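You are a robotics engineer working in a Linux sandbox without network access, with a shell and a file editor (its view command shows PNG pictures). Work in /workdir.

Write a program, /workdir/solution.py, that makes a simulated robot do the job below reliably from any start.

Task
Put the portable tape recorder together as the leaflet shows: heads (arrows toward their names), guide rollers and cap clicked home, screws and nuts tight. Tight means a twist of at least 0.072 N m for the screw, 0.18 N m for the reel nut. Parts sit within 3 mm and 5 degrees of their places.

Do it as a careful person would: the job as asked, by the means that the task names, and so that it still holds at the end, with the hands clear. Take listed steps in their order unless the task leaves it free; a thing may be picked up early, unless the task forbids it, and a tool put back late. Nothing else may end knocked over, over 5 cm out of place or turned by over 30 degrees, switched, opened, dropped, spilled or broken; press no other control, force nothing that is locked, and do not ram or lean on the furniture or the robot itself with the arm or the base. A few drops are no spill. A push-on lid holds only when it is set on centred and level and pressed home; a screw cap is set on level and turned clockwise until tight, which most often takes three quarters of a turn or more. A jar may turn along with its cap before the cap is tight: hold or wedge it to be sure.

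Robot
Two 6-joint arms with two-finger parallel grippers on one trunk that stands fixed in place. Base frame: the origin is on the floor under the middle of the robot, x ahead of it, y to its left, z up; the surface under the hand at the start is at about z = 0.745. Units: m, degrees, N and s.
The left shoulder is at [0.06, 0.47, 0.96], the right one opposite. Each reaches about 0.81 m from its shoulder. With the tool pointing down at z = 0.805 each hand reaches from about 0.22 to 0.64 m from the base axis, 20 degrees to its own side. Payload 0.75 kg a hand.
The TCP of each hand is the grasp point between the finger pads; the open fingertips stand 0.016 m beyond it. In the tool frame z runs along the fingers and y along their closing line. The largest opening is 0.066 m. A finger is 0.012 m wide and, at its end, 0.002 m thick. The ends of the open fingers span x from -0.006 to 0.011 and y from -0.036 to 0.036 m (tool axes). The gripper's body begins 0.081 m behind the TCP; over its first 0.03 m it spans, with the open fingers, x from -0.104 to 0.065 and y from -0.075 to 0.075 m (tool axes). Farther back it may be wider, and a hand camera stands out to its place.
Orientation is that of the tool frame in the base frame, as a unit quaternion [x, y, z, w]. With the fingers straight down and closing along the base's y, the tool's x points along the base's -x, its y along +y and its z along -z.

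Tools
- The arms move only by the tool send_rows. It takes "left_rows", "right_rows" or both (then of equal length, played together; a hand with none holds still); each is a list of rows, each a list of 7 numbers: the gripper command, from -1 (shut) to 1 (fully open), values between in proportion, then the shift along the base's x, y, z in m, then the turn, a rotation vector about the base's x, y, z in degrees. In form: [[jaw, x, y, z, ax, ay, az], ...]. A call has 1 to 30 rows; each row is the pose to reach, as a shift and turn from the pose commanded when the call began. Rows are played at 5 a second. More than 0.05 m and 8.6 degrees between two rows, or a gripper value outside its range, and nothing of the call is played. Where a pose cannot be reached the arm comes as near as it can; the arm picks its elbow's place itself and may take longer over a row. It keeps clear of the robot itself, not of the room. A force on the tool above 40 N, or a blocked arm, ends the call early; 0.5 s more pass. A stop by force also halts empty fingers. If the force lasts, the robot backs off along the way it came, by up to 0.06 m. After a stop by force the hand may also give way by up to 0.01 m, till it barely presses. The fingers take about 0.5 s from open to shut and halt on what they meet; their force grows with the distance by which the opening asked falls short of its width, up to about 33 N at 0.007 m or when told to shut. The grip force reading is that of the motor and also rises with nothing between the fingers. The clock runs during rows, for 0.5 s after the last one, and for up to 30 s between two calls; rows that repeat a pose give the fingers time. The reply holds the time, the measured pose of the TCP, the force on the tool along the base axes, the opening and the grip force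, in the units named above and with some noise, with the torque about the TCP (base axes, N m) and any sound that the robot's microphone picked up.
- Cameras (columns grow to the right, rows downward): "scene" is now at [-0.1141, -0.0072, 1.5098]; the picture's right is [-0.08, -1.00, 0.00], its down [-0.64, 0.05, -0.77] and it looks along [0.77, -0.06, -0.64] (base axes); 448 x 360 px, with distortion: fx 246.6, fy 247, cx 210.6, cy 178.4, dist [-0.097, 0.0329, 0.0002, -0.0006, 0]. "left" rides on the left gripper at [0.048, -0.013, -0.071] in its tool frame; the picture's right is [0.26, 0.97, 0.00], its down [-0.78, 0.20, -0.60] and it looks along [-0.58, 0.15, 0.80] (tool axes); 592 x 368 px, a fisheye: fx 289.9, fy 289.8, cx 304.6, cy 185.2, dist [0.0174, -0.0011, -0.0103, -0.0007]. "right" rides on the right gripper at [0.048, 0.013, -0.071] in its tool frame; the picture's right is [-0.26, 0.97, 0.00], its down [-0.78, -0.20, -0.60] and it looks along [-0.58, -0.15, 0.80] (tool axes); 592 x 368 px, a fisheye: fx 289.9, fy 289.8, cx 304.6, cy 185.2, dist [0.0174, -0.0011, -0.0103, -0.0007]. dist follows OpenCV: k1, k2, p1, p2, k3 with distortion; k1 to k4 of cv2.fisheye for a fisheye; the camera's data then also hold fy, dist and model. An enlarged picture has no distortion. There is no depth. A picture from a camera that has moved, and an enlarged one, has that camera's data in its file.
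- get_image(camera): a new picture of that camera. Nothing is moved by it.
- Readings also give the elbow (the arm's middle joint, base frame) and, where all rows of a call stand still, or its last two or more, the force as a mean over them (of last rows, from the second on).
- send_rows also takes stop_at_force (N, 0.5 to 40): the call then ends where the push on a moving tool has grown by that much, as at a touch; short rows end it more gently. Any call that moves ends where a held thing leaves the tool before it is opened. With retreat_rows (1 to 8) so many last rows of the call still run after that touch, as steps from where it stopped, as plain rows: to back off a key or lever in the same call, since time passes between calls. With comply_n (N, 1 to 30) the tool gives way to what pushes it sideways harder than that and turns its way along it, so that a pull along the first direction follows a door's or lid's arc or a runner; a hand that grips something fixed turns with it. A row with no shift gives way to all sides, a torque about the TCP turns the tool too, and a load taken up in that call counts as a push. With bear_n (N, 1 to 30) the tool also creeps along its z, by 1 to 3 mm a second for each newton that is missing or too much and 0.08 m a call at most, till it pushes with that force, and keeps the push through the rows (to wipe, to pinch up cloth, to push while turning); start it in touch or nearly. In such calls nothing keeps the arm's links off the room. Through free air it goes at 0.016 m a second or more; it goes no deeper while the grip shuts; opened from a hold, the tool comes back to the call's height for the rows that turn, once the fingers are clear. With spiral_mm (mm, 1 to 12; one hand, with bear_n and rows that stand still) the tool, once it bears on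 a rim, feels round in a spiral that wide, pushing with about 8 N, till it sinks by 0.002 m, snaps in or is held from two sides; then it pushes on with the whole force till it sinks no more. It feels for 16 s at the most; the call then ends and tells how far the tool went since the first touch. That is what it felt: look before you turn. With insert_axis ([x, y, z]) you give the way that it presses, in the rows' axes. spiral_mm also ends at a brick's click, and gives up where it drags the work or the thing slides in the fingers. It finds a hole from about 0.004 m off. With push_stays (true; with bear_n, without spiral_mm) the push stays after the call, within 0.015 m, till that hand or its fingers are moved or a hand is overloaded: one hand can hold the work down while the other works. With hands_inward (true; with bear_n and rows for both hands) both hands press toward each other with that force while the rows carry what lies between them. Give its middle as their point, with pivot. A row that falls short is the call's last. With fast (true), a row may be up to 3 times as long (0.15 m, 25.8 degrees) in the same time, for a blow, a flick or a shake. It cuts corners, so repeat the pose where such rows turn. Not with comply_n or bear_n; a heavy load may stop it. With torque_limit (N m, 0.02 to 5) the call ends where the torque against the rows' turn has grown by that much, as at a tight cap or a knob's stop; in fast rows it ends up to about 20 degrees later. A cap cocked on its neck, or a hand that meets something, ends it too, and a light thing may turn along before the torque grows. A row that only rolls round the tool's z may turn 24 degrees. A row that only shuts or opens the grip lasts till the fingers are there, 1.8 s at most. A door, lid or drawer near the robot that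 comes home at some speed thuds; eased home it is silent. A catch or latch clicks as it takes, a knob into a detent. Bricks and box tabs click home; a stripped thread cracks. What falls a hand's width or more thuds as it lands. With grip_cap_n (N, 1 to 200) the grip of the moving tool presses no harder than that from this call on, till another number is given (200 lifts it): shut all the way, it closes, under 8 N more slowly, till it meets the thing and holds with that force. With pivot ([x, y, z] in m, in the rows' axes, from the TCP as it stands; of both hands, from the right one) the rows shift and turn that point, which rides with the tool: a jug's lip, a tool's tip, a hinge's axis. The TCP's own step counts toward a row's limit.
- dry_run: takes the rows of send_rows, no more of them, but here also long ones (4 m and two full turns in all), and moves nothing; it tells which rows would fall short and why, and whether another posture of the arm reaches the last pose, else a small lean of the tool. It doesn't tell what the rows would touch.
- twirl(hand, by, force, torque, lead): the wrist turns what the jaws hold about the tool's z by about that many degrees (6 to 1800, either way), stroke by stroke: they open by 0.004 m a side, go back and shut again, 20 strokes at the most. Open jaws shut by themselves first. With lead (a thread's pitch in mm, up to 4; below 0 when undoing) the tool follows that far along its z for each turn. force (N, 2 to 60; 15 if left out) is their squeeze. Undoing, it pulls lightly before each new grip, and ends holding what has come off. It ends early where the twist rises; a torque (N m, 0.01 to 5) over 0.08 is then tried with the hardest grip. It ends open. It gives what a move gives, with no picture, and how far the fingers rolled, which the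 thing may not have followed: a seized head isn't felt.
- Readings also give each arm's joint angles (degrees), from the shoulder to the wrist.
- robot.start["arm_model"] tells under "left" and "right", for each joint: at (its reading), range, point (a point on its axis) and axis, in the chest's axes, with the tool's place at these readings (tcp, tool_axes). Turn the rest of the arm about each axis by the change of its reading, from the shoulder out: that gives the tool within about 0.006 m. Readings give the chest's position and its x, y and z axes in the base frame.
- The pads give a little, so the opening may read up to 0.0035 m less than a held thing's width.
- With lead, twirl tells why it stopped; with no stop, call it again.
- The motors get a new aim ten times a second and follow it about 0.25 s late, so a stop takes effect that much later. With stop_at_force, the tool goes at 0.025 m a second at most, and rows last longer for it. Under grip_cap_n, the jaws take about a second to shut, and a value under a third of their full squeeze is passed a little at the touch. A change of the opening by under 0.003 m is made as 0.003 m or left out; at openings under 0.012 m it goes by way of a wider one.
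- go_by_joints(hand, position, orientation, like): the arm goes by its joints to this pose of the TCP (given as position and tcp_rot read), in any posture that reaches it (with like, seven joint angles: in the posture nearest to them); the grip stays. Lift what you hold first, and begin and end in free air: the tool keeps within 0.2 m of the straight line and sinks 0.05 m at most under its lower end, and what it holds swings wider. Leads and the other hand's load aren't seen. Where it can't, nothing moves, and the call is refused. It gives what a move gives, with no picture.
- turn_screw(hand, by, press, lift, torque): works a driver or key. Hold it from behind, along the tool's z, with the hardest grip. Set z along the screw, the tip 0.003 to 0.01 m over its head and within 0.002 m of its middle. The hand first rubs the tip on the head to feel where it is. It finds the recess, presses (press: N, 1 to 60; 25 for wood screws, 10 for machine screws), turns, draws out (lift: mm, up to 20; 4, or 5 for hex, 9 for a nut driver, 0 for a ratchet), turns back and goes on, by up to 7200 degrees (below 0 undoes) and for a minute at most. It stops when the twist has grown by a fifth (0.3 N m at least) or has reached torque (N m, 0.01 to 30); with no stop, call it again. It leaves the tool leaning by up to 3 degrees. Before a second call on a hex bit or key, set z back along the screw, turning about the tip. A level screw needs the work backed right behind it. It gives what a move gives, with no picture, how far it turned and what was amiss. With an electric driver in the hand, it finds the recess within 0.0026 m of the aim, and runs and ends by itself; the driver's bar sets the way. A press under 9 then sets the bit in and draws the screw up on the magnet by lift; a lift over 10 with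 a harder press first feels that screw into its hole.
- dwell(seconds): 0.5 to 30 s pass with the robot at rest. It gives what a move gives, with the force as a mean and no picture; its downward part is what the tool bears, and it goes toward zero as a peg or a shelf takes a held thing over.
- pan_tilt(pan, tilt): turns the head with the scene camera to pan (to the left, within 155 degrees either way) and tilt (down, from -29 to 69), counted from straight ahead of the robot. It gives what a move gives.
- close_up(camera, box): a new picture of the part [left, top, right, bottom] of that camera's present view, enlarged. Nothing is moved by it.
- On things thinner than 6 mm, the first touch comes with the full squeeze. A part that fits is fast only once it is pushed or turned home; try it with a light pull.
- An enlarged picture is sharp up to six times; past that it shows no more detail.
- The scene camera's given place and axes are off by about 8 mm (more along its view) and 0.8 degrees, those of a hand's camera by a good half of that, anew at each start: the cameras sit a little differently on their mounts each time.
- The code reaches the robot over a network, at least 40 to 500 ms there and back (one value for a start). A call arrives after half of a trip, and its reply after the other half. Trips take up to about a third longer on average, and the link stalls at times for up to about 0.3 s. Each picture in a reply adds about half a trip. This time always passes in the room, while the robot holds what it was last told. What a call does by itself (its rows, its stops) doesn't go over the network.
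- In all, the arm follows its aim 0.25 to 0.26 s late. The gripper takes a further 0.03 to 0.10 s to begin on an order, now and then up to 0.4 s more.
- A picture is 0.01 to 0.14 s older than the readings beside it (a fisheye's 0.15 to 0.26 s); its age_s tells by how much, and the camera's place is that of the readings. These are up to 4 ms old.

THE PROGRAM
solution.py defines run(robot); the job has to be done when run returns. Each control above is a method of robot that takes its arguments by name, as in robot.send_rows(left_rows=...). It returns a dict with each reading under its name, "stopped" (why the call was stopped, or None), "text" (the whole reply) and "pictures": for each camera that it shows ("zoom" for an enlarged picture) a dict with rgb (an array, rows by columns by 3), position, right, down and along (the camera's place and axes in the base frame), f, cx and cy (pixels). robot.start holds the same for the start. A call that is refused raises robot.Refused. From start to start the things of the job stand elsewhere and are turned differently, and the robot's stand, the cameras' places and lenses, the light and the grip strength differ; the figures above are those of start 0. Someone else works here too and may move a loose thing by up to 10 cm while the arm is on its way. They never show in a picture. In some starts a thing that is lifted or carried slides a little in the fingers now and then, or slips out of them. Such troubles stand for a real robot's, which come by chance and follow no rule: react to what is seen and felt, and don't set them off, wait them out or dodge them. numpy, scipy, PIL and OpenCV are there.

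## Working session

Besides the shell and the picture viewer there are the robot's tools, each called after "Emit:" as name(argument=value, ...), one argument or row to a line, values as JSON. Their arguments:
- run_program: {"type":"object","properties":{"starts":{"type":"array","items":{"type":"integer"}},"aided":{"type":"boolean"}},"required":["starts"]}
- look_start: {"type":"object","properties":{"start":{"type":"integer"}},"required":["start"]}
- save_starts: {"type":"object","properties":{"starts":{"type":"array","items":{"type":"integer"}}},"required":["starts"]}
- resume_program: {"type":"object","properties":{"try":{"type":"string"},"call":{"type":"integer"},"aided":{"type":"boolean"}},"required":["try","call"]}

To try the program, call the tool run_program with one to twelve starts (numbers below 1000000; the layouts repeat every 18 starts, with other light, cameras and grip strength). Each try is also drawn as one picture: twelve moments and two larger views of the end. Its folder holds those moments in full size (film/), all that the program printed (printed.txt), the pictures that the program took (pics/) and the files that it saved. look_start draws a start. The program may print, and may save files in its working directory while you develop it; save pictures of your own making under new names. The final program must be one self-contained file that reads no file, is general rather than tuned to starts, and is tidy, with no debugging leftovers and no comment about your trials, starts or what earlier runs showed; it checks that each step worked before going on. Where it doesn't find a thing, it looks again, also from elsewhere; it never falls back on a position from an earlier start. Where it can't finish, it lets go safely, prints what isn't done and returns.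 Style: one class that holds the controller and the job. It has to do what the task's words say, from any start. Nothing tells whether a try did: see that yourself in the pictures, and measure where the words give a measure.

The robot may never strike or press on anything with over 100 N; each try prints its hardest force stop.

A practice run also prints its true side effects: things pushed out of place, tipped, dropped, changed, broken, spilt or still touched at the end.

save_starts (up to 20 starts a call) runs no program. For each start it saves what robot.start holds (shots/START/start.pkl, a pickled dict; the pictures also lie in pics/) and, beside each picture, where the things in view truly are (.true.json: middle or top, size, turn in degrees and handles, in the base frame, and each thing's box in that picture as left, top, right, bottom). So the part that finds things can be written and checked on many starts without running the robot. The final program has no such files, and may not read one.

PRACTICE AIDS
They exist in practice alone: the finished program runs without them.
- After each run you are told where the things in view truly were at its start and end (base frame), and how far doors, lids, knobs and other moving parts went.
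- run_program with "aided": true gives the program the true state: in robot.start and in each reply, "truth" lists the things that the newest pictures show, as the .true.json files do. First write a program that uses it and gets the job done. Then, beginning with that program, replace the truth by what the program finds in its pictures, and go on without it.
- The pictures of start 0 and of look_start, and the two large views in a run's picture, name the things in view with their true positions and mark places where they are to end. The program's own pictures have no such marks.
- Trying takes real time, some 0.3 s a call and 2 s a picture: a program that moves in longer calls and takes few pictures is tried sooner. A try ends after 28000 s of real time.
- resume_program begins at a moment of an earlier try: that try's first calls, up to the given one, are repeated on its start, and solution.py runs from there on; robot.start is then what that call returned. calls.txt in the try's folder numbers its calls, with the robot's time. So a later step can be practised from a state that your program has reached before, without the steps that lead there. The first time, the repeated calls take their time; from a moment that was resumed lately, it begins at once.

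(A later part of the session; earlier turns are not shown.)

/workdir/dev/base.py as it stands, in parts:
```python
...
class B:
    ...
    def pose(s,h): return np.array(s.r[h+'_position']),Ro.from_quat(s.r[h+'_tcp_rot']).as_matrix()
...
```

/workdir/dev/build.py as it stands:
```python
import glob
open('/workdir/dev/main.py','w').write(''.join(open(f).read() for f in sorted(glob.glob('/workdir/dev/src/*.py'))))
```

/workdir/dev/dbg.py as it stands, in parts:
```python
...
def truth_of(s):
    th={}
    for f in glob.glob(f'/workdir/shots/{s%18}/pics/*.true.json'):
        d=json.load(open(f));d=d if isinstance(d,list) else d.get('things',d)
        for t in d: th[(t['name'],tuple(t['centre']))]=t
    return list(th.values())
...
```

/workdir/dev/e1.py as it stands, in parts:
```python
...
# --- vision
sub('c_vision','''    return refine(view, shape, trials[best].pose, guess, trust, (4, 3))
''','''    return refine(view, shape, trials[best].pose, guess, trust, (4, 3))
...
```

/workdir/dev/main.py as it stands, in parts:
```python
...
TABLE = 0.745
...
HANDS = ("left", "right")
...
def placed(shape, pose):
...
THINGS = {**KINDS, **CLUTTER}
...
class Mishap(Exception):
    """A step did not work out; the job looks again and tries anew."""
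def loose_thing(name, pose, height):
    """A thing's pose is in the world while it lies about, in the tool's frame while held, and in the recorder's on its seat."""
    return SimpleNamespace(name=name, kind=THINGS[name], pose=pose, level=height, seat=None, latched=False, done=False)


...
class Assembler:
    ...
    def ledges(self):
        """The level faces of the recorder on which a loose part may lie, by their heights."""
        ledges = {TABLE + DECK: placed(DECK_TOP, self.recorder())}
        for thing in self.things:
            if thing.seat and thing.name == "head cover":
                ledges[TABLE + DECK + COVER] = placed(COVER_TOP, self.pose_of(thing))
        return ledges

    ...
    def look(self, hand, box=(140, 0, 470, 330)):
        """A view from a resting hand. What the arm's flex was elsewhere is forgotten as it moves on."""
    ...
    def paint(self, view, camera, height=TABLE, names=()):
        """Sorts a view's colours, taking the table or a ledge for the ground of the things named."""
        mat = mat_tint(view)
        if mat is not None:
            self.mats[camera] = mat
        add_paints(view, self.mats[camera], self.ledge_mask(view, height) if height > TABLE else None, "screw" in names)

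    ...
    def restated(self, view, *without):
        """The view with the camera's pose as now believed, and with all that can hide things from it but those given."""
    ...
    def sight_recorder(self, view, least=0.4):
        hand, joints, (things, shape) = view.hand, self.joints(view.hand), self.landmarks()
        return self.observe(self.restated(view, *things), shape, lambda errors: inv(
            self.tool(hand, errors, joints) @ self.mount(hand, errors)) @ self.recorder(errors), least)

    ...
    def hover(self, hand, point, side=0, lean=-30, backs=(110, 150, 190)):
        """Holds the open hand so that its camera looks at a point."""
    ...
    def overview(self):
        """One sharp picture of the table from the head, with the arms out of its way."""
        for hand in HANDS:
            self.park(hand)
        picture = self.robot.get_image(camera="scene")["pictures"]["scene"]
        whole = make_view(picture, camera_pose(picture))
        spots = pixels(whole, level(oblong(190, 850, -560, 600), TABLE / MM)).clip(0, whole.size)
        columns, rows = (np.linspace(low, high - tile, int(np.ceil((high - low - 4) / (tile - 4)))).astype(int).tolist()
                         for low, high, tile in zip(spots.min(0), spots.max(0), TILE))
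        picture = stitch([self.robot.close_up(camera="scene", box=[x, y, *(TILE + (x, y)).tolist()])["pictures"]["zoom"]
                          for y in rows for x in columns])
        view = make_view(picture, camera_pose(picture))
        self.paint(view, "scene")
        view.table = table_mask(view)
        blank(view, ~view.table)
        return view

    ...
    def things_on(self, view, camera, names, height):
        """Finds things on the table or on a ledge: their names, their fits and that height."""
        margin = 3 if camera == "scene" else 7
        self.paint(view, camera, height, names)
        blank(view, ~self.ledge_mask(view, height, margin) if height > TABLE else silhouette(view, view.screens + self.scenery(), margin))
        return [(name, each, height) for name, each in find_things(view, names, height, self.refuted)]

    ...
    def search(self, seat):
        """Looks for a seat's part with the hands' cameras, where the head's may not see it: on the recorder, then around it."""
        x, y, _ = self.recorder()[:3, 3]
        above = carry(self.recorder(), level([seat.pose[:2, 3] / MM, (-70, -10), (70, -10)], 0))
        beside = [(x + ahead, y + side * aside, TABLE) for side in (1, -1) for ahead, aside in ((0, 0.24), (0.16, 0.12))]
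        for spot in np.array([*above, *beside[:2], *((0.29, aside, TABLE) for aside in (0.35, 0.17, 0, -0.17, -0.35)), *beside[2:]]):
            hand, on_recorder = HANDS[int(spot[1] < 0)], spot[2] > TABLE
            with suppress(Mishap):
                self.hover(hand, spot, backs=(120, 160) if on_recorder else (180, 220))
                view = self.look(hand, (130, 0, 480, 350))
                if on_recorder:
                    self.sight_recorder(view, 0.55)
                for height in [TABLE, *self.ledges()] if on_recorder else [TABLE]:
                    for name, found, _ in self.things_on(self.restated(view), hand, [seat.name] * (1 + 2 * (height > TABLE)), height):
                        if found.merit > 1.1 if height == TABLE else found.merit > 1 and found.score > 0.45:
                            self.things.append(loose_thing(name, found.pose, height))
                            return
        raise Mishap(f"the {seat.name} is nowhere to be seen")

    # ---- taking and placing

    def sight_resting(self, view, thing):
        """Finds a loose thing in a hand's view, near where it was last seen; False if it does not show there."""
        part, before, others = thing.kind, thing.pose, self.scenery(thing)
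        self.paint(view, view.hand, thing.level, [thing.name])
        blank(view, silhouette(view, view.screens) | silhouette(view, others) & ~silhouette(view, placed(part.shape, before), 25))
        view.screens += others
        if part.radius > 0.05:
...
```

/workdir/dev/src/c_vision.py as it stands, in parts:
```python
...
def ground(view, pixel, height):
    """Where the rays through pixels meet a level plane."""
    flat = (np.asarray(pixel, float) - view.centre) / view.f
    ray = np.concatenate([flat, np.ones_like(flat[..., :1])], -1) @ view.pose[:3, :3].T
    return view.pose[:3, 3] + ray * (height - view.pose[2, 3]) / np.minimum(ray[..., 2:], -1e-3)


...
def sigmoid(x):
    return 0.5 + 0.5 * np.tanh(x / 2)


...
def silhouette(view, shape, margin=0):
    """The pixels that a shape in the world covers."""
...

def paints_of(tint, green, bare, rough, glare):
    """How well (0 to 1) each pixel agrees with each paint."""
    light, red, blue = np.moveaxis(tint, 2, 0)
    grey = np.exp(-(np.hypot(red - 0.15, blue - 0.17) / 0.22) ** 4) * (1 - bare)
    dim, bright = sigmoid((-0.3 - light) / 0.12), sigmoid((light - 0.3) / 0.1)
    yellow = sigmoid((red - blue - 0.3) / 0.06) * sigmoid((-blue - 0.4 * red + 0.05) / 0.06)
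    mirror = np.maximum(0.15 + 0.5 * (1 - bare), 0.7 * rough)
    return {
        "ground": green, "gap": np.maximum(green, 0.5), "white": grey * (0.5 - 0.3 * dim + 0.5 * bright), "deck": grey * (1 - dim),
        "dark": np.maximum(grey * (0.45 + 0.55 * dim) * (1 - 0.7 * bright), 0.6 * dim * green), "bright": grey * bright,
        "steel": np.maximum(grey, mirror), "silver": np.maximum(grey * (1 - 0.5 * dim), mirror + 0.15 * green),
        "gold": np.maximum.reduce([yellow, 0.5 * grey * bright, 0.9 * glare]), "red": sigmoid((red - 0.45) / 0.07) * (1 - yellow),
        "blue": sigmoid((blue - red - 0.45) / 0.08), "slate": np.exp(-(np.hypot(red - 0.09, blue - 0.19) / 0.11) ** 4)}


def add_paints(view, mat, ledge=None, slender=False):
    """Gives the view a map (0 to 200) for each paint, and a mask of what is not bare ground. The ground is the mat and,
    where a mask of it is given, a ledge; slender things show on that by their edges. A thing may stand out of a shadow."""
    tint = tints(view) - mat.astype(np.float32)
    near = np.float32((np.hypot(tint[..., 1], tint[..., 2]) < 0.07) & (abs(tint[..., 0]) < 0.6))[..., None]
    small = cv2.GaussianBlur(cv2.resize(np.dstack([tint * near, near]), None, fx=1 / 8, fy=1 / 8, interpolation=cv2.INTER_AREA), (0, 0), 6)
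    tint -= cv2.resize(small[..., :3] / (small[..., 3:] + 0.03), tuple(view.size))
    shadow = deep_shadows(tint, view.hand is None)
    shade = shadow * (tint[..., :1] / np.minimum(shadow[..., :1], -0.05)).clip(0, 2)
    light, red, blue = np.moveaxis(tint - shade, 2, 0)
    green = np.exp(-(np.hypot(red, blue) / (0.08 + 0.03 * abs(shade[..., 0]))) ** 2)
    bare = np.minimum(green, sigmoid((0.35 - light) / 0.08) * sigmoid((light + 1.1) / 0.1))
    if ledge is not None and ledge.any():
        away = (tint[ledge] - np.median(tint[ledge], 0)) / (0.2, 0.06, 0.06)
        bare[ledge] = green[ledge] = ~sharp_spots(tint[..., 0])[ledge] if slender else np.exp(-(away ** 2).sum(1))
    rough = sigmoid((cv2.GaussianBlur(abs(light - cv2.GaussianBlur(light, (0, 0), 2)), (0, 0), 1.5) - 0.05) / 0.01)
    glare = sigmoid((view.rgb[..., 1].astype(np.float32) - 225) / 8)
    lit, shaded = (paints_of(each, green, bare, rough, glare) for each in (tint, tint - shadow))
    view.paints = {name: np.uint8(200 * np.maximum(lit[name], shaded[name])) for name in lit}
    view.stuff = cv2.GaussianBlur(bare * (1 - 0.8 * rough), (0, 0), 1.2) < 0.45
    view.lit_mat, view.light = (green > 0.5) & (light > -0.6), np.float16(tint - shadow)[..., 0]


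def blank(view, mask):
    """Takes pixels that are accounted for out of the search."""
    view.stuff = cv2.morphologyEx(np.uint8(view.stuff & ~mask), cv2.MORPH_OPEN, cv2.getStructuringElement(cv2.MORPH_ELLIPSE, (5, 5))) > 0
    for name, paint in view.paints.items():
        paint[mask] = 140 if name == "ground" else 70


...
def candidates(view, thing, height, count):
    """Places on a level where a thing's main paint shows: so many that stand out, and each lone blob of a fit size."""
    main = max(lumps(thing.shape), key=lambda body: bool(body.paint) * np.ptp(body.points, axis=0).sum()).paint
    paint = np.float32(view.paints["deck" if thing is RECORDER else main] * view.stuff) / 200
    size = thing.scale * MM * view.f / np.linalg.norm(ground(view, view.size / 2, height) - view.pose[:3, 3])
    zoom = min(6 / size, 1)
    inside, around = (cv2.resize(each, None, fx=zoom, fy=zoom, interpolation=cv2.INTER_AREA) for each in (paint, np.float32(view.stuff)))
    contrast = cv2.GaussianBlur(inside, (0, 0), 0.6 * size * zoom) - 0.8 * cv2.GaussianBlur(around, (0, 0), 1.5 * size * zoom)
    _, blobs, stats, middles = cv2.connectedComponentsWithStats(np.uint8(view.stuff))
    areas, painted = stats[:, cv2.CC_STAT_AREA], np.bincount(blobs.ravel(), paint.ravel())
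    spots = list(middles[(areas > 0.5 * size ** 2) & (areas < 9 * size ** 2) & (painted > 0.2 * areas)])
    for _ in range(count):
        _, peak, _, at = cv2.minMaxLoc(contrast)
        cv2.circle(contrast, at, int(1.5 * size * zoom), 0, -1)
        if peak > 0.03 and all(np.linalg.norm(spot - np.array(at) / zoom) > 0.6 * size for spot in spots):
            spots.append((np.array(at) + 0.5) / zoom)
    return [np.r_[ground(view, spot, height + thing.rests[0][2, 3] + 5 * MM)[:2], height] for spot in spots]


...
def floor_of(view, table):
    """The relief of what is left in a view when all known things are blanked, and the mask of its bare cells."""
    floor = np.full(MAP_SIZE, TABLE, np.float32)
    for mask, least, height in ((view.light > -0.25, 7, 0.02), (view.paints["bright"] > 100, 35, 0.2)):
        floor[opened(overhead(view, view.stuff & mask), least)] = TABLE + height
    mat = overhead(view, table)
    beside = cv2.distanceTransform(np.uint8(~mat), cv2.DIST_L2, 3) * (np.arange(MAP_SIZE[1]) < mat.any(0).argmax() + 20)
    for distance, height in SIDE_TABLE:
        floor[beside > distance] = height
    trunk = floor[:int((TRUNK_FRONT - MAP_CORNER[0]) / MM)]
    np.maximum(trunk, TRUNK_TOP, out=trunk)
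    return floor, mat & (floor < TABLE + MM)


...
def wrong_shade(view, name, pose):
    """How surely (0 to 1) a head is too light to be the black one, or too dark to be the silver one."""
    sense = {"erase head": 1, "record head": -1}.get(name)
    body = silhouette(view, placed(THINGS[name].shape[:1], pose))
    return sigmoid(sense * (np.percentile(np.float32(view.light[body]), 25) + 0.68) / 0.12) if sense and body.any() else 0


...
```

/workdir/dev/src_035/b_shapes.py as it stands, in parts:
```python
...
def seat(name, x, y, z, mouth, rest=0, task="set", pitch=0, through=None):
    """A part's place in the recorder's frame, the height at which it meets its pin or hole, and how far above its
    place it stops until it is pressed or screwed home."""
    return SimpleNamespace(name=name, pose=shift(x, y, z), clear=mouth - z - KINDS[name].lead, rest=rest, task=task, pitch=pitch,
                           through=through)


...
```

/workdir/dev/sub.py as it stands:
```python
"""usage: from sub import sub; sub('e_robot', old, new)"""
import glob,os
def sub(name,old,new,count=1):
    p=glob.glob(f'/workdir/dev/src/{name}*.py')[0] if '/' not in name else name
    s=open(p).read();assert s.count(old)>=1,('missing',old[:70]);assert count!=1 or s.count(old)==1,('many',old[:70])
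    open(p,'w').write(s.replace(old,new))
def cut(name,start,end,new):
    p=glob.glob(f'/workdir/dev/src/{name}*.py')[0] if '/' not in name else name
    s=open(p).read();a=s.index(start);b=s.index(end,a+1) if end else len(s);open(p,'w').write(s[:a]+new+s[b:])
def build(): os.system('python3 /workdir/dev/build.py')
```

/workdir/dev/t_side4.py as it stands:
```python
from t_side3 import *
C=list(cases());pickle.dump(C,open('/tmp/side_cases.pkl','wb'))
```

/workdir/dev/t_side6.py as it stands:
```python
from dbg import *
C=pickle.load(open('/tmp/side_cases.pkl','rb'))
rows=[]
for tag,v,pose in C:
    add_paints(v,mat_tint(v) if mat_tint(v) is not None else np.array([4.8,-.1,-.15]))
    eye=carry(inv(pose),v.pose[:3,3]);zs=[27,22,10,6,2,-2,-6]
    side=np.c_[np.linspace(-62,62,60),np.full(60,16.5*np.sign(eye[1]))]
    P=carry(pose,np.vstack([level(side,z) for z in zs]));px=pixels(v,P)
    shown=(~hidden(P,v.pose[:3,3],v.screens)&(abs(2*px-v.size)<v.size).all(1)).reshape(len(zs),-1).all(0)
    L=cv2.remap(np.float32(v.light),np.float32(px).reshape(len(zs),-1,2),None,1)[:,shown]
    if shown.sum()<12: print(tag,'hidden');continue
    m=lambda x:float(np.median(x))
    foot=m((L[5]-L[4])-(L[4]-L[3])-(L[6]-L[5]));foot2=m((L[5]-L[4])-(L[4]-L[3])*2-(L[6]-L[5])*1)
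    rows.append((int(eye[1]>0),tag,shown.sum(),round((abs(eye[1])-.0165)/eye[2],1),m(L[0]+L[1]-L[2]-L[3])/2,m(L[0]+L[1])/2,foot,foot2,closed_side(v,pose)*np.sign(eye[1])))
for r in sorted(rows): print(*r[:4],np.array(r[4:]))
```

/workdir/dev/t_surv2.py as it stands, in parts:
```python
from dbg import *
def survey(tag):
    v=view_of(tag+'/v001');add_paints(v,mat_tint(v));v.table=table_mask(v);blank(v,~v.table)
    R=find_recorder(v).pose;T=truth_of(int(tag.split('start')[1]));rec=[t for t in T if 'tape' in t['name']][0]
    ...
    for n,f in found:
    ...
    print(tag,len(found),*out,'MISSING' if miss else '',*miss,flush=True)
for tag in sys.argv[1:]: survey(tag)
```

View /workdir/dev/m.png

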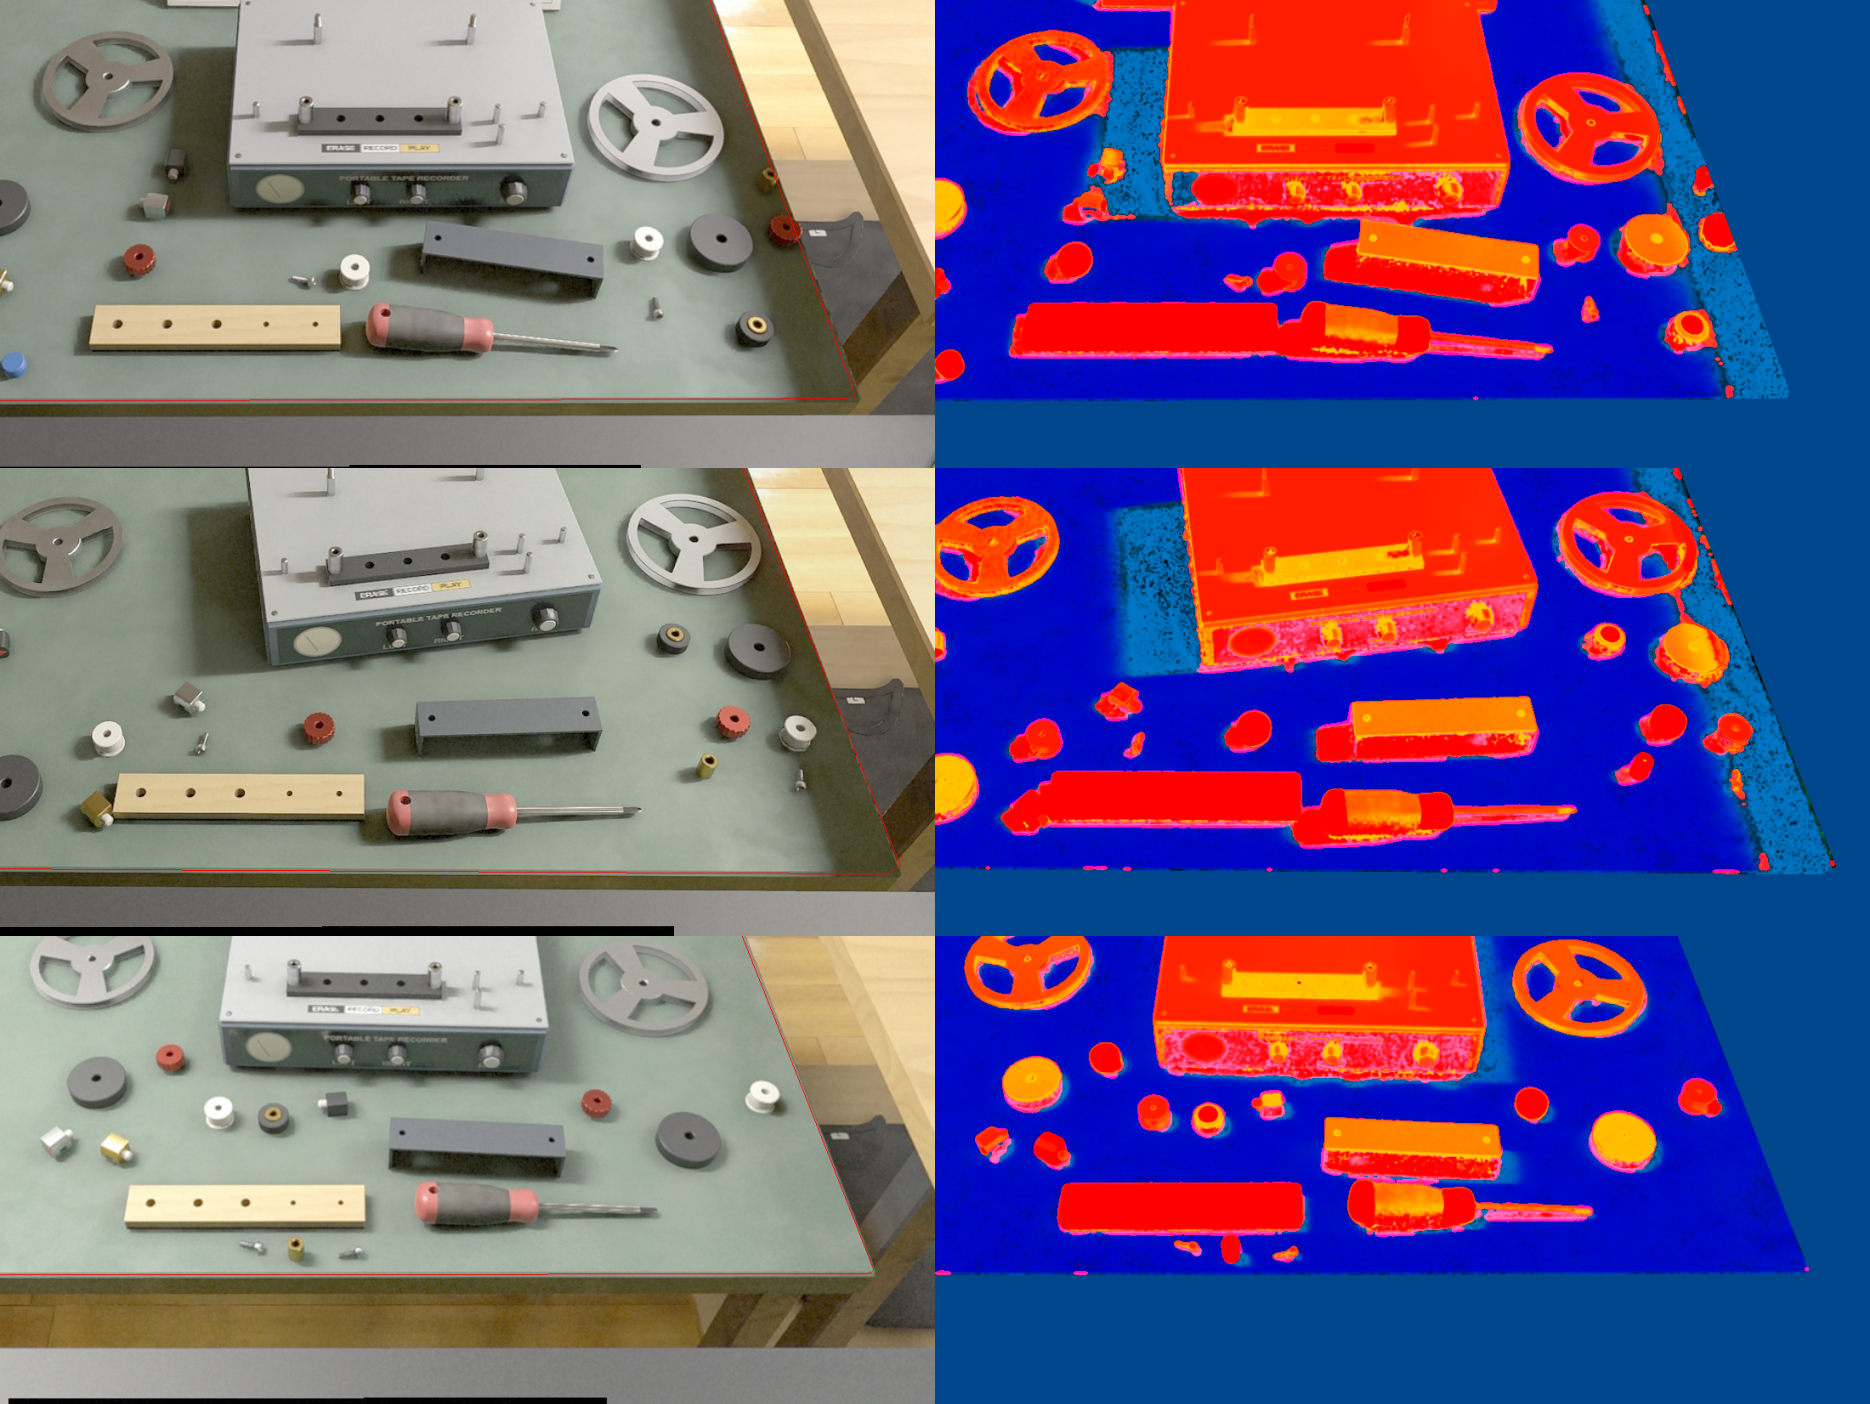

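```bash
cd /workdir/dev; cat > ed_tmp.py <<'E'
from sub import *
sub('c_vision','''    view.lit_mat, view.light = (green > 0.5) & (light > -0.6), np.float16(tint - shadow)[..., 0]
''','''    view.lit_mat = (green > 0.5) & (light > -0.6)
    view.light, view.unshaded = np.float16(tint[..., 0]), np.float16(tint[..., 0] - shadow[..., 0])
''')
sub('c_vision','(view.light > -0.25, 7, 0.02)','(view.unshaded > -0.25, 7, 0.02)')
sub('c_vision','''    sense = {"erase head": 1, "record head": -1}.get(name)
    body = silhouette(view, placed(THINGS[name].shape[:1], pose))
    return sigmoid(sense * (np.percentile(np.float32(view.light[body]), 25) + 0.68) / 0.12) if sense and body.any() else 0
''','''    sense, light = {"erase head": (1, view.light), "record head": (-1, view.unshaded)}.get(name, (0, None))
    body = silhouette(view, placed(THINGS[name].shape[:1], pose))
    return sigmoid(sense * (np.percentile(np.float32(light[body]), 25) + 0.68) / 0.12) if sense and body.any() else 0
''')
build()
E
python3 ed_tmp.py
python3 - <<'E'
s=open('t_surv2.py').read()
s=s.replace("for tag in sys.argv[1:]: survey(tag)","""if sys.argv[1]=='-v':
    _f=main.find;del sys.argv[1]
    def f_(view,thing,*a,**k):
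        r=_f(view,thing,*a,**k);n=[n for n in THINGS if THINGS[n] is thing]
        if n and n[0] in WATCH: print(n,(r.pose[:3,3]*1e3).round(),round(r.colour,2),round(r.score,2),round(float(wrong_shade(view,n[0],r.pose)),2))
        return r
    main.find=f_;WATCH=sys.argv.pop().split(',')
for tag in sys.argv[1:]: survey(tag)""")
open('t_surv2.py','w').write(s)
E
(python3 t_surv2.py -v 035_start237 "reel table" > /tmp/d0 & python3 t_surv2.py -v 036_start268 "erase head,record head,capstan sleeve" > /tmp/d1; wait); cat /tmp/d0 /tmp/d1; python3 - <<'E'
from dbg import *
for s,ns in((237,('reel table',)),(268,('erase head','record head','capstan sleeve'))): print([(t['name'],t['centre']) for t in truth_of(s) if t['name'] in ns])
E
```

```text
['reel table'] [ 443. -379.  745.] 0.62 0.22 0.0
['reel table'] [ 446. -286.  745.] 0.45 0.25 0.0
['reel table'] [421. 318. 744.] 0.45 0.14 0.0
['reel table'] [ 351. -387.  745.] 0.54 0.23 0.0
['reel table'] [290. 275. 744.] 0.79 0.91 0.0
['reel table'] [ 443. -379.  745.] 0.62 0.22 0.0
['reel table'] [ 446. -286.  745.] 0.45 0.25 0.0
['reel table'] [421. 318. 744.] 0.45 0.14 0.0
['reel table'] [ 351. -387.  745.] 0.54 0.23 0.0
['reel table'] [ 356. -193.  744.] 0.56 0.2 0.0
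['reel table'] [ 370. -183.  744.] 0.46 0.12 0.0
035_start237 18 MISSING reel table
['capstan sleeve'] [ 579. -406.  744.] 0.77 0.0 0.0
['capstan sleeve'] [ 520. -407.  744.] 0.83 0.03 0.0
['capstan sleeve'] [466. 129. 744.] 0.55 0.1 0.0
['capstan sleeve'] [ 447. -408.  745.] 0.8 0.04 0.0
['capstan sleeve'] [ 390. -402.  745.] 0.5 0.0 0.0
['capstan sleeve'] [405. -19. 744.] 0.45 0.11 0.0
['capstan sleeve'] [356. -79. 745.] 0.51 0.17 0.0
['erase head'] [445. 136. 754.] 0.62 0.56 0.0
['erase head'] [412. 147. 754.] 0.49 0.25 0.09
['erase head'] [329.  20. 754.] 0.45 0.19 0.96
['erase head'] [ 301. -271.  754.] 0.46 0.19 0.85
['erase head'] [ 273. -364.  755.] 0.51 0.15 0.01
['erase head'] [856. 393. 754.] 0.59 0.24 0.0
['record head'] [ 558. -417.  754.] 0.52 0.07 0.0
['record head'] [445. 136. 754.] 0.67 0.56 0.11
['record head'] [ 423. -409.  754.] 0.55 0.28 0.03
['record head'] [410. 157. 754.] 0.62 0.58 0.03
['record head'] [ 373. -415.  754.] 0.55 0.27 0.66
['record head'] [384.  -8. 754.] 0.52 0.15 1.0
['record head'] [ 363. -290.  754.] 0.79 0.31 0.0
['record head'] [356. 165. 754.] 0.56 0.34 0.94
['record head'] [356. -79. 754.] 0.53 0.25 1.0
['record head'] [333. -33. 754.] 0.78 0.36 0.0
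['record head'] [325. 267. 754.] 0.61 0.67 0.85
['record head'] [ 335. -150.  754.] 0.48 0.22 1.0
['record head'] [330.   8. 754.] 0.61 0.28 0.02
['record head'] [ 301. -271.  754.] 0.63 0.17 0.14
['record head'] [ 271. -353.  754.] 0.57 0.34 1.0
['record head'] [255. 234. 754.] 0.61 0.27 0.01
['capstan sleeve'] [ 594. -401.  752.] 0.77 0.15 0.0
['capstan sleeve'] [ 515. -401.  752.] 0.82 0.15 0.0
['capstan sleeve'] [439. 136. 752.] 0.48 0.47 0.0
['capstan sleeve'] [ 448. -399.  752.] 0.79 0.19 0.0
['capstan sleeve'] [405. -19. 744.] 0.45 0.11 0.0
['capstan sleeve'] [357. -65. 752.] 0.54 0.34 0.0
['capstan sleeve'] [323. -19. 752.] 0.54 0.36 0.0
['capstan sleeve'] [315. 281. 752.] 0.49 0.42 0.0
['capstan sleeve'] [266. -34. 752.] 0.61 0.37 0.0
['capstan sleeve'] [ 315. -165.  752.] 0.47 0.2 0.0
['erase head'] [412. 146. 754.] 0.5 0.26 0.05
['erase head'] [ 367. -275.  754.] 0.48 0.44 0.51
['erase head'] [856. 393. 754.] 0.59 0.24 0.0
['erase head'] [851. 356. 754.] 0.54 0.24 0.0
['erase head'] [850. 300. 754.] 0.52 0.23 0.0
['erase head'] [849. 274. 754.] 0.51 0.23 0.0
036_start268 17 head cover:1.10/6@[ 344. -160.] record head:1.12/41@[450. 136.] capstan sleeve:0.98/417@[328. -10.] MISSING erase head
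[('reel table', [0.298, 0.276, 0.752]), ('reel table', [0.438, -0.37, 0.752])]
[('capstan sleeve', [0.441, -0.411, 0.755]), ('erase head', [0.456, 0.135, 0.754]), ('record head', [0.412, 0.15, 0.754])]
```

```bash
cd /workdir/dev; cat > ed_tmp.py <<'E'
from sub import *
cut('c_vision','def paints_of(tint','def add_paints(','''def paints_of(tint, bare):
    """How well (0 to 1) each pixel's tint agrees with each paint."""
    light, red, blue = np.moveaxis(tint, 2, 0)
    grey = np.exp(-(np.hypot(red - 0.15, blue - 0.17) / 0.22) ** 4) * (1 - bare)
    dim, bright = sigmoid((-0.3 - light) / 0.12), sigmoid((light - 0.3) / 0.1)
    yellow = sigmoid((red - blue - 0.3) / 0.06) * sigmoid((-blue - 0.4 * red + 0.05) / 0.06)
    return {
        "white": grey * (0.5 - 0.3 * dim + 0.5 * bright), "deck": grey * (1 - dim), "bright": grey * bright,
        "dark": grey * (0.45 + 0.55 * dim) * (1 - 0.7 * bright), "steel": grey, "silver": grey * (1 - 0.5 * dim),
        "gold": np.maximum(yellow, 0.5 * grey * bright), "red": sigmoid((red - 0.45) / 0.07) * (1 - yellow),
        "blue": sigmoid((blue - red - 0.45) / 0.08), "slate": np.exp(-(np.hypot(red - 0.09, blue - 0.19) / 0.11) ** 4)}


''')
cut('c_vision','    glare = sigmoid((view.rgb','    view.stuff = cv2.GaussianBlur(bare','''    mirror, glare = np.maximum(0.15 + 0.5 * (1 - bare), 0.7 * rough), sigmoid((view.rgb[..., 1].astype(np.float32) - 225) / 8)
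    paints = {"ground": green, "gap": np.maximum(green, 0.5), "dark": 0.6 * green * sigmoid((-0.3 - light) / 0.12),
              "steel": mirror, "silver": mirror + 0.15 * green, "gold": 0.9 * glare}
    for each in (tint, tint - shadow):
        paints.update({name: np.maximum(paint, paints.get(name, 0)) for name, paint in paints_of(each, bare).items()})
    view.paints = {name: np.uint8(200 * paint) for name, paint in paints.items()}
''')
build()
E
python3 ed_tmp.py; (python3 t_surv2.py -v 035_start237 "reel table" > /tmp/d0 & python3 t_surv2.py -v 036_start268 "erase head" > /tmp/d1; wait); cat /tmp/d0 /tmp/d1; python3 t_side6.py | awk '{print $1,$2,$(NF-1),$NF}' | paste - - - -
```

```text
['reel table'] [ 434. -372.  744.] 0.59 0.82 0.0
['reel table'] [ 446. -286.  745.] 0.45 0.26 0.0
['reel table'] [421. 319. 744.] 0.45 0.15 0.0
['reel table'] [290. 275. 744.] 0.79 0.92 0.0
['reel table'] [ 434. -372.  744.] 0.59 0.82 0.0
['reel table'] [ 446. -286.  745.] 0.45 0.26 0.0
['reel table'] [421. 319. 744.] 0.45 0.15 0.0
['reel table'] [ 356. -193.  744.] 0.56 0.2 0.0
['reel table'] [ 370. -183.  744.] 0.46 0.13 0.0
035_start237 19 
['erase head'] [445. 136. 754.] 0.62 0.56 0.0
['erase head'] [412. 147. 754.] 0.45 0.26 0.7
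['erase head'] [330.  10. 754.] 0.44 0.2 0.96
['erase head'] [ 301. -271.  754.] 0.46 0.19 0.85
['erase head'] [ 265. -344.  754.] 0.45 0.25 0.0
['erase head'] [857. 394. 754.] 0.56 0.23 0.0
['erase head'] [412. 147. 754.] 0.45 0.26 0.7
['erase head'] [ 369. -277.  754.] 0.49 0.34 0.53
['erase head'] [857. 394. 754.] 0.56 0.23 0.0
['erase head'] [853. 357. 754.] 0.48 0.27 0.0
['erase head'] [866. 292. 754.] 0.47 0.3 0.0
['erase head'] [852. 251. 754.] 0.47 0.26 0.0
036_start268 17 head cover:1.11/6@[ 344. -160.] record head:1.12/41@[450. 136.] capstan sleeve:0.98/417@[328. -10.] MISSING erase headTraceback (most recent call last):
  File "/workdir/dev/t_side6.py", line 5, in <module>
    add_paints(v,mat_tint(v) if mat_tint(v) is not None else np.array([4.8,-.1,-.15]))
    ~~~~~~~~~~^^^^^^^^^^^^^^^^^^^^^^^^^^^^^^^^^^^^^^^^^^^^^^^^^^^^^^^^^^^^^^^^^^^^^^^^
  File "/workdir/dev/main.py", line 749, in add_paints
    shadow = deep_shadows(tint, view.hand is None)
                                ^^^^^^^^^
AttributeError: 'types.SimpleNamespace' object has no attribute 'hand'
```

```bash
cd /workdir/dev; cat > ed_tmp.py <<'E'
from sub import *
sub('c_vision','''    view.lit_mat = (green > 0.5) & (light > -0.6)
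    view.light, view.unshaded = np.float16(tint[..., 0]), np.float16(tint[..., 0] - shadow[..., 0])
''','''    view.lit_mat, view.light = (green > 0.5) & (light > -0.6), np.float16(tint[..., 0] - 0.5 * shadow[..., 0])
''')
sub('c_vision','(view.unshaded > -0.25, 7, 0.02)','(view.light > -0.25, 7, 0.02)')
sub('c_vision','''    sense, light = {"erase head": (1, view.light), "record head": (-1, view.unshaded)}.get(name, (0, None))
''','''    sense = {"erase head": 1, "record head": -1}.get(name)
''')
sub('c_vision','np.float32(light[body])','np.float32(view.light[body])')
cut('e_robot','''        for spot in np.array([*above, *beside[:2]''','''    # ---- taking and placing''','''        best = SimpleNamespace(merit=0.95, thing=None)
        for spot in np.array([*above, *beside[:2], *((0.29, aside, TABLE) for aside in (0.35, 0.17, 0, -0.17, -0.35)), *beside[2:]]):
            hand, on_recorder = HANDS[int(spot[1] < 0)], spot[2] > TABLE
            with suppress(Mishap):
                self.hover(hand, spot, backs=(120, 160) if on_recorder else (180, 220))
                view = self.look(hand, (130, 0, 480, 350))
                if on_recorder:
                    self.sight_recorder(view, 0.55)
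                for height in [TABLE, *self.ledges()] if on_recorder else [TABLE]:
                    for name, found, _ in self.things_on(self.restated(view), hand, [seat.name] * (1 + 2 * (height > TABLE)), height):
                        merit = found.merit if height == TABLE else (found.merit + 0.1) * (found.merit > 1 and found.score > 0.45)
                        if best.merit < min(merit, 1.1):
                            best = SimpleNamespace(merit=merit, thing=loose_thing(name, found.pose, height))
            if best.merit > 1.1:
                break
        if not best.thing:
            raise Mishap(f"the {seat.name} is nowhere to be seen")
        self.things.append(best.thing)

''')
sub('e_robot','''        blank(view, ~view.table)
''','''        blank(view, ~view.table | ~silhouette(view, WORKPLACE))
''')
build()
E
python3 ed_tmp.py; grep -n "TRUNK_FRONT\|SIDE_TABLE" src/*.py | head -4; sed -n 250,268p src/b_shapes.py; python3 - <<'E'
from dbg import *
P=np.array([t['centre'] for s in range(18) for t in truth_of(s) if t['name'] in THINGS]);print(P.min(0),P.max(0))
E
```

```text
src/a_geom.py:20:TRUNK_FRONT, TRUNK_TOP = 0.183, 0.865
src/a_geom.py:21:SIDE_TABLE = ((24, 0.865), (120, 0.95))  # millimetres past the table's right edge, and the height to keep above there
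src/c_vision.py:448:    for distance, height in SIDE_TABLE:
src/c_vision.py:450:    trunk = floor[:int((TRUNK_FRONT - MAP_CORNER[0]) / MM)]
    "block": kind(prism(oblong(-100, 100, -18, 18), 0, 10, "gold"), period=180, scale=35),
    "screwdriver": kind(placed(lathe([(3, -115), (3, -10), (12, -10), (16, 50), (15, 85), (0, 90)]) + core(3, -115, -10, "steel")
                               + core(14, -10, 15, "red") + core(16, 15, 75, "dark") + core(15, 75, 90, "red"), turn("y", 90)),
                        period=360, scale=30),
}
THINGS = {**KINDS, **CLUTTER}
RECORDER = kind(recorder_shape(), period=360, scale=120)
DECK_TOP = [each for outline in (np.r_[oblong(-148, 148, -80, 80), oblong(-125, 125, 0, 103)], oblong(-130, -73, -101, -79),
                                 oblong(37, 130, -101, -79)) for each in lump(np.vstack([level(outline, z) for z in (-1, 0)]))]
COVER_TOP = lump(np.vstack([level(oblong(-74, 74, -15.5, 15.5), z) for z in (33, 34)]))
PIN_PAIRS = [(72, 42, 16), (126, -50, 13)]


def seat(name, x, y, z, mouth, rest=0, task="set", pitch=0, through=None):
    """A part's place in the recorder's frame, the height at which it meets its pin or hole, and how far above its
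    place it stops until it is pressed or screwed home."""
    return SimpleNamespace(name=name, pose=shift(x, y, z), clear=mouth - z - KINDS[name].lead, rest=rest, task=task, pitch=pitch,
                           through=through)

[ 0.23 -0.44  0.75] [0.72 0.47 0.76]
```

```bash
cd /workdir/dev; cat > ed_tmp.py <<'E'
from sub import *
sub('e_robot','''        blank(view, ~view.table | ~silhouette(view, WORKPLACE))
''','''        blank(view, ~view.table)
''')
sub('c_vision','''    return [np.r_[ground(view, spot, height + thing.rests[0][2, 3] + 5 * MM)[:2], height] for spot in spots]
''','''    places = [ground(view, spot, height + thing.rests[0][2, 3] + 5 * MM)[:2] for spot in spots]
    return [np.r_[place, height] for place in places if (abs(place) < WORKPLACE).all()]
''')
sub('a_geom','TRUNK_FRONT, TRUNK_TOP = 0.183, 0.865','TRUNK_FRONT, TRUNK_TOP, WORKPLACE = 0.183, 0.865, (0.84, 0.62)')
build()
E
python3 ed_tmp.py; python3 t_side4.py;  python3 t_side6.py | awk '{print $1,$2,$(NF-1),$NF}' | paste - - - -; (python3 t_surv2.py 035_start237 036_start264 036_start261 036_start266 > /tmp/d0 & python3 t_surv2.py 036_start268 033_start204 031_start197 034_start230 > /tmp/d1; wait); cat /tmp/d0 /tmp/d1
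```

```text
252/009 hidden 252/009 hidden	254/010 hidden 254/010 hidden	260/010 hidden 260/010 hidden	0 252/008 -0.39 -0.78]
0 253/009 -0.18 -1.86]	0 253/010 -0.16 -0.56]	0 254/008 -0.07 -0.41]	0 254/009 -0.47 -0.73]
0 255/008 -0.48 -0.92]	0 255/009 -0.7 -0.87]	0 256/008 -0.44 -0.67]	0 258/008 0.62 -0.23]
0 258/009 -0.38 -0.56]	0 261/010 -1.48 -1.84]	0 262/008 -0.3 ]	0 262/009 -0.5 ]
0 264/008 -0.4 -0.66]	0 264/009 -0.26 -0.45]	0 266/008 -0.51 -1.03]	0 266/009 -0.48 -0.91]
0 268/008 -0.38 -1.28]	0 268/009 -0.21 -1.03]	1 253/008 0.39 0.33]	1 255/010 0.88 0.42]
1 256/009 0.84 0.32]	1 258/010 0.86 0.38]	1 260/008 0.74 0.25]	1 260/009 0.5 ]
1 261/008 0.6 ]	1 261/009 0.5 ]	1 264/010 0.57 0.28]	1 268/010 0.63 0.33]
035_start237 19 
036_start264 19 
036_start261 19 screwdriver:1.11/0@[ 294. -143.] record head:1.07/3@[293. 318.] 
036_start266 19 erase head:0.98/12@[302. 171.] 
036_start268 18 head cover:1.11/6@[ 344. -160.] erase head:1.08/6@[450. 136.] record head:1.00/4@[408. 151.] capstan sleeve:0.98/417@[328. -10.] 
033_start204 18 screw:1.10/4@[294.  -2.] 
031_start197 19 screw:1.12/6@[368. 169.] capstan sleeve:1.11/0@[ 626. -328.] record head:1.00/5@[574. 189.] 
034_start230 19 erase head:0.98/9@[304. 174.] 
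```

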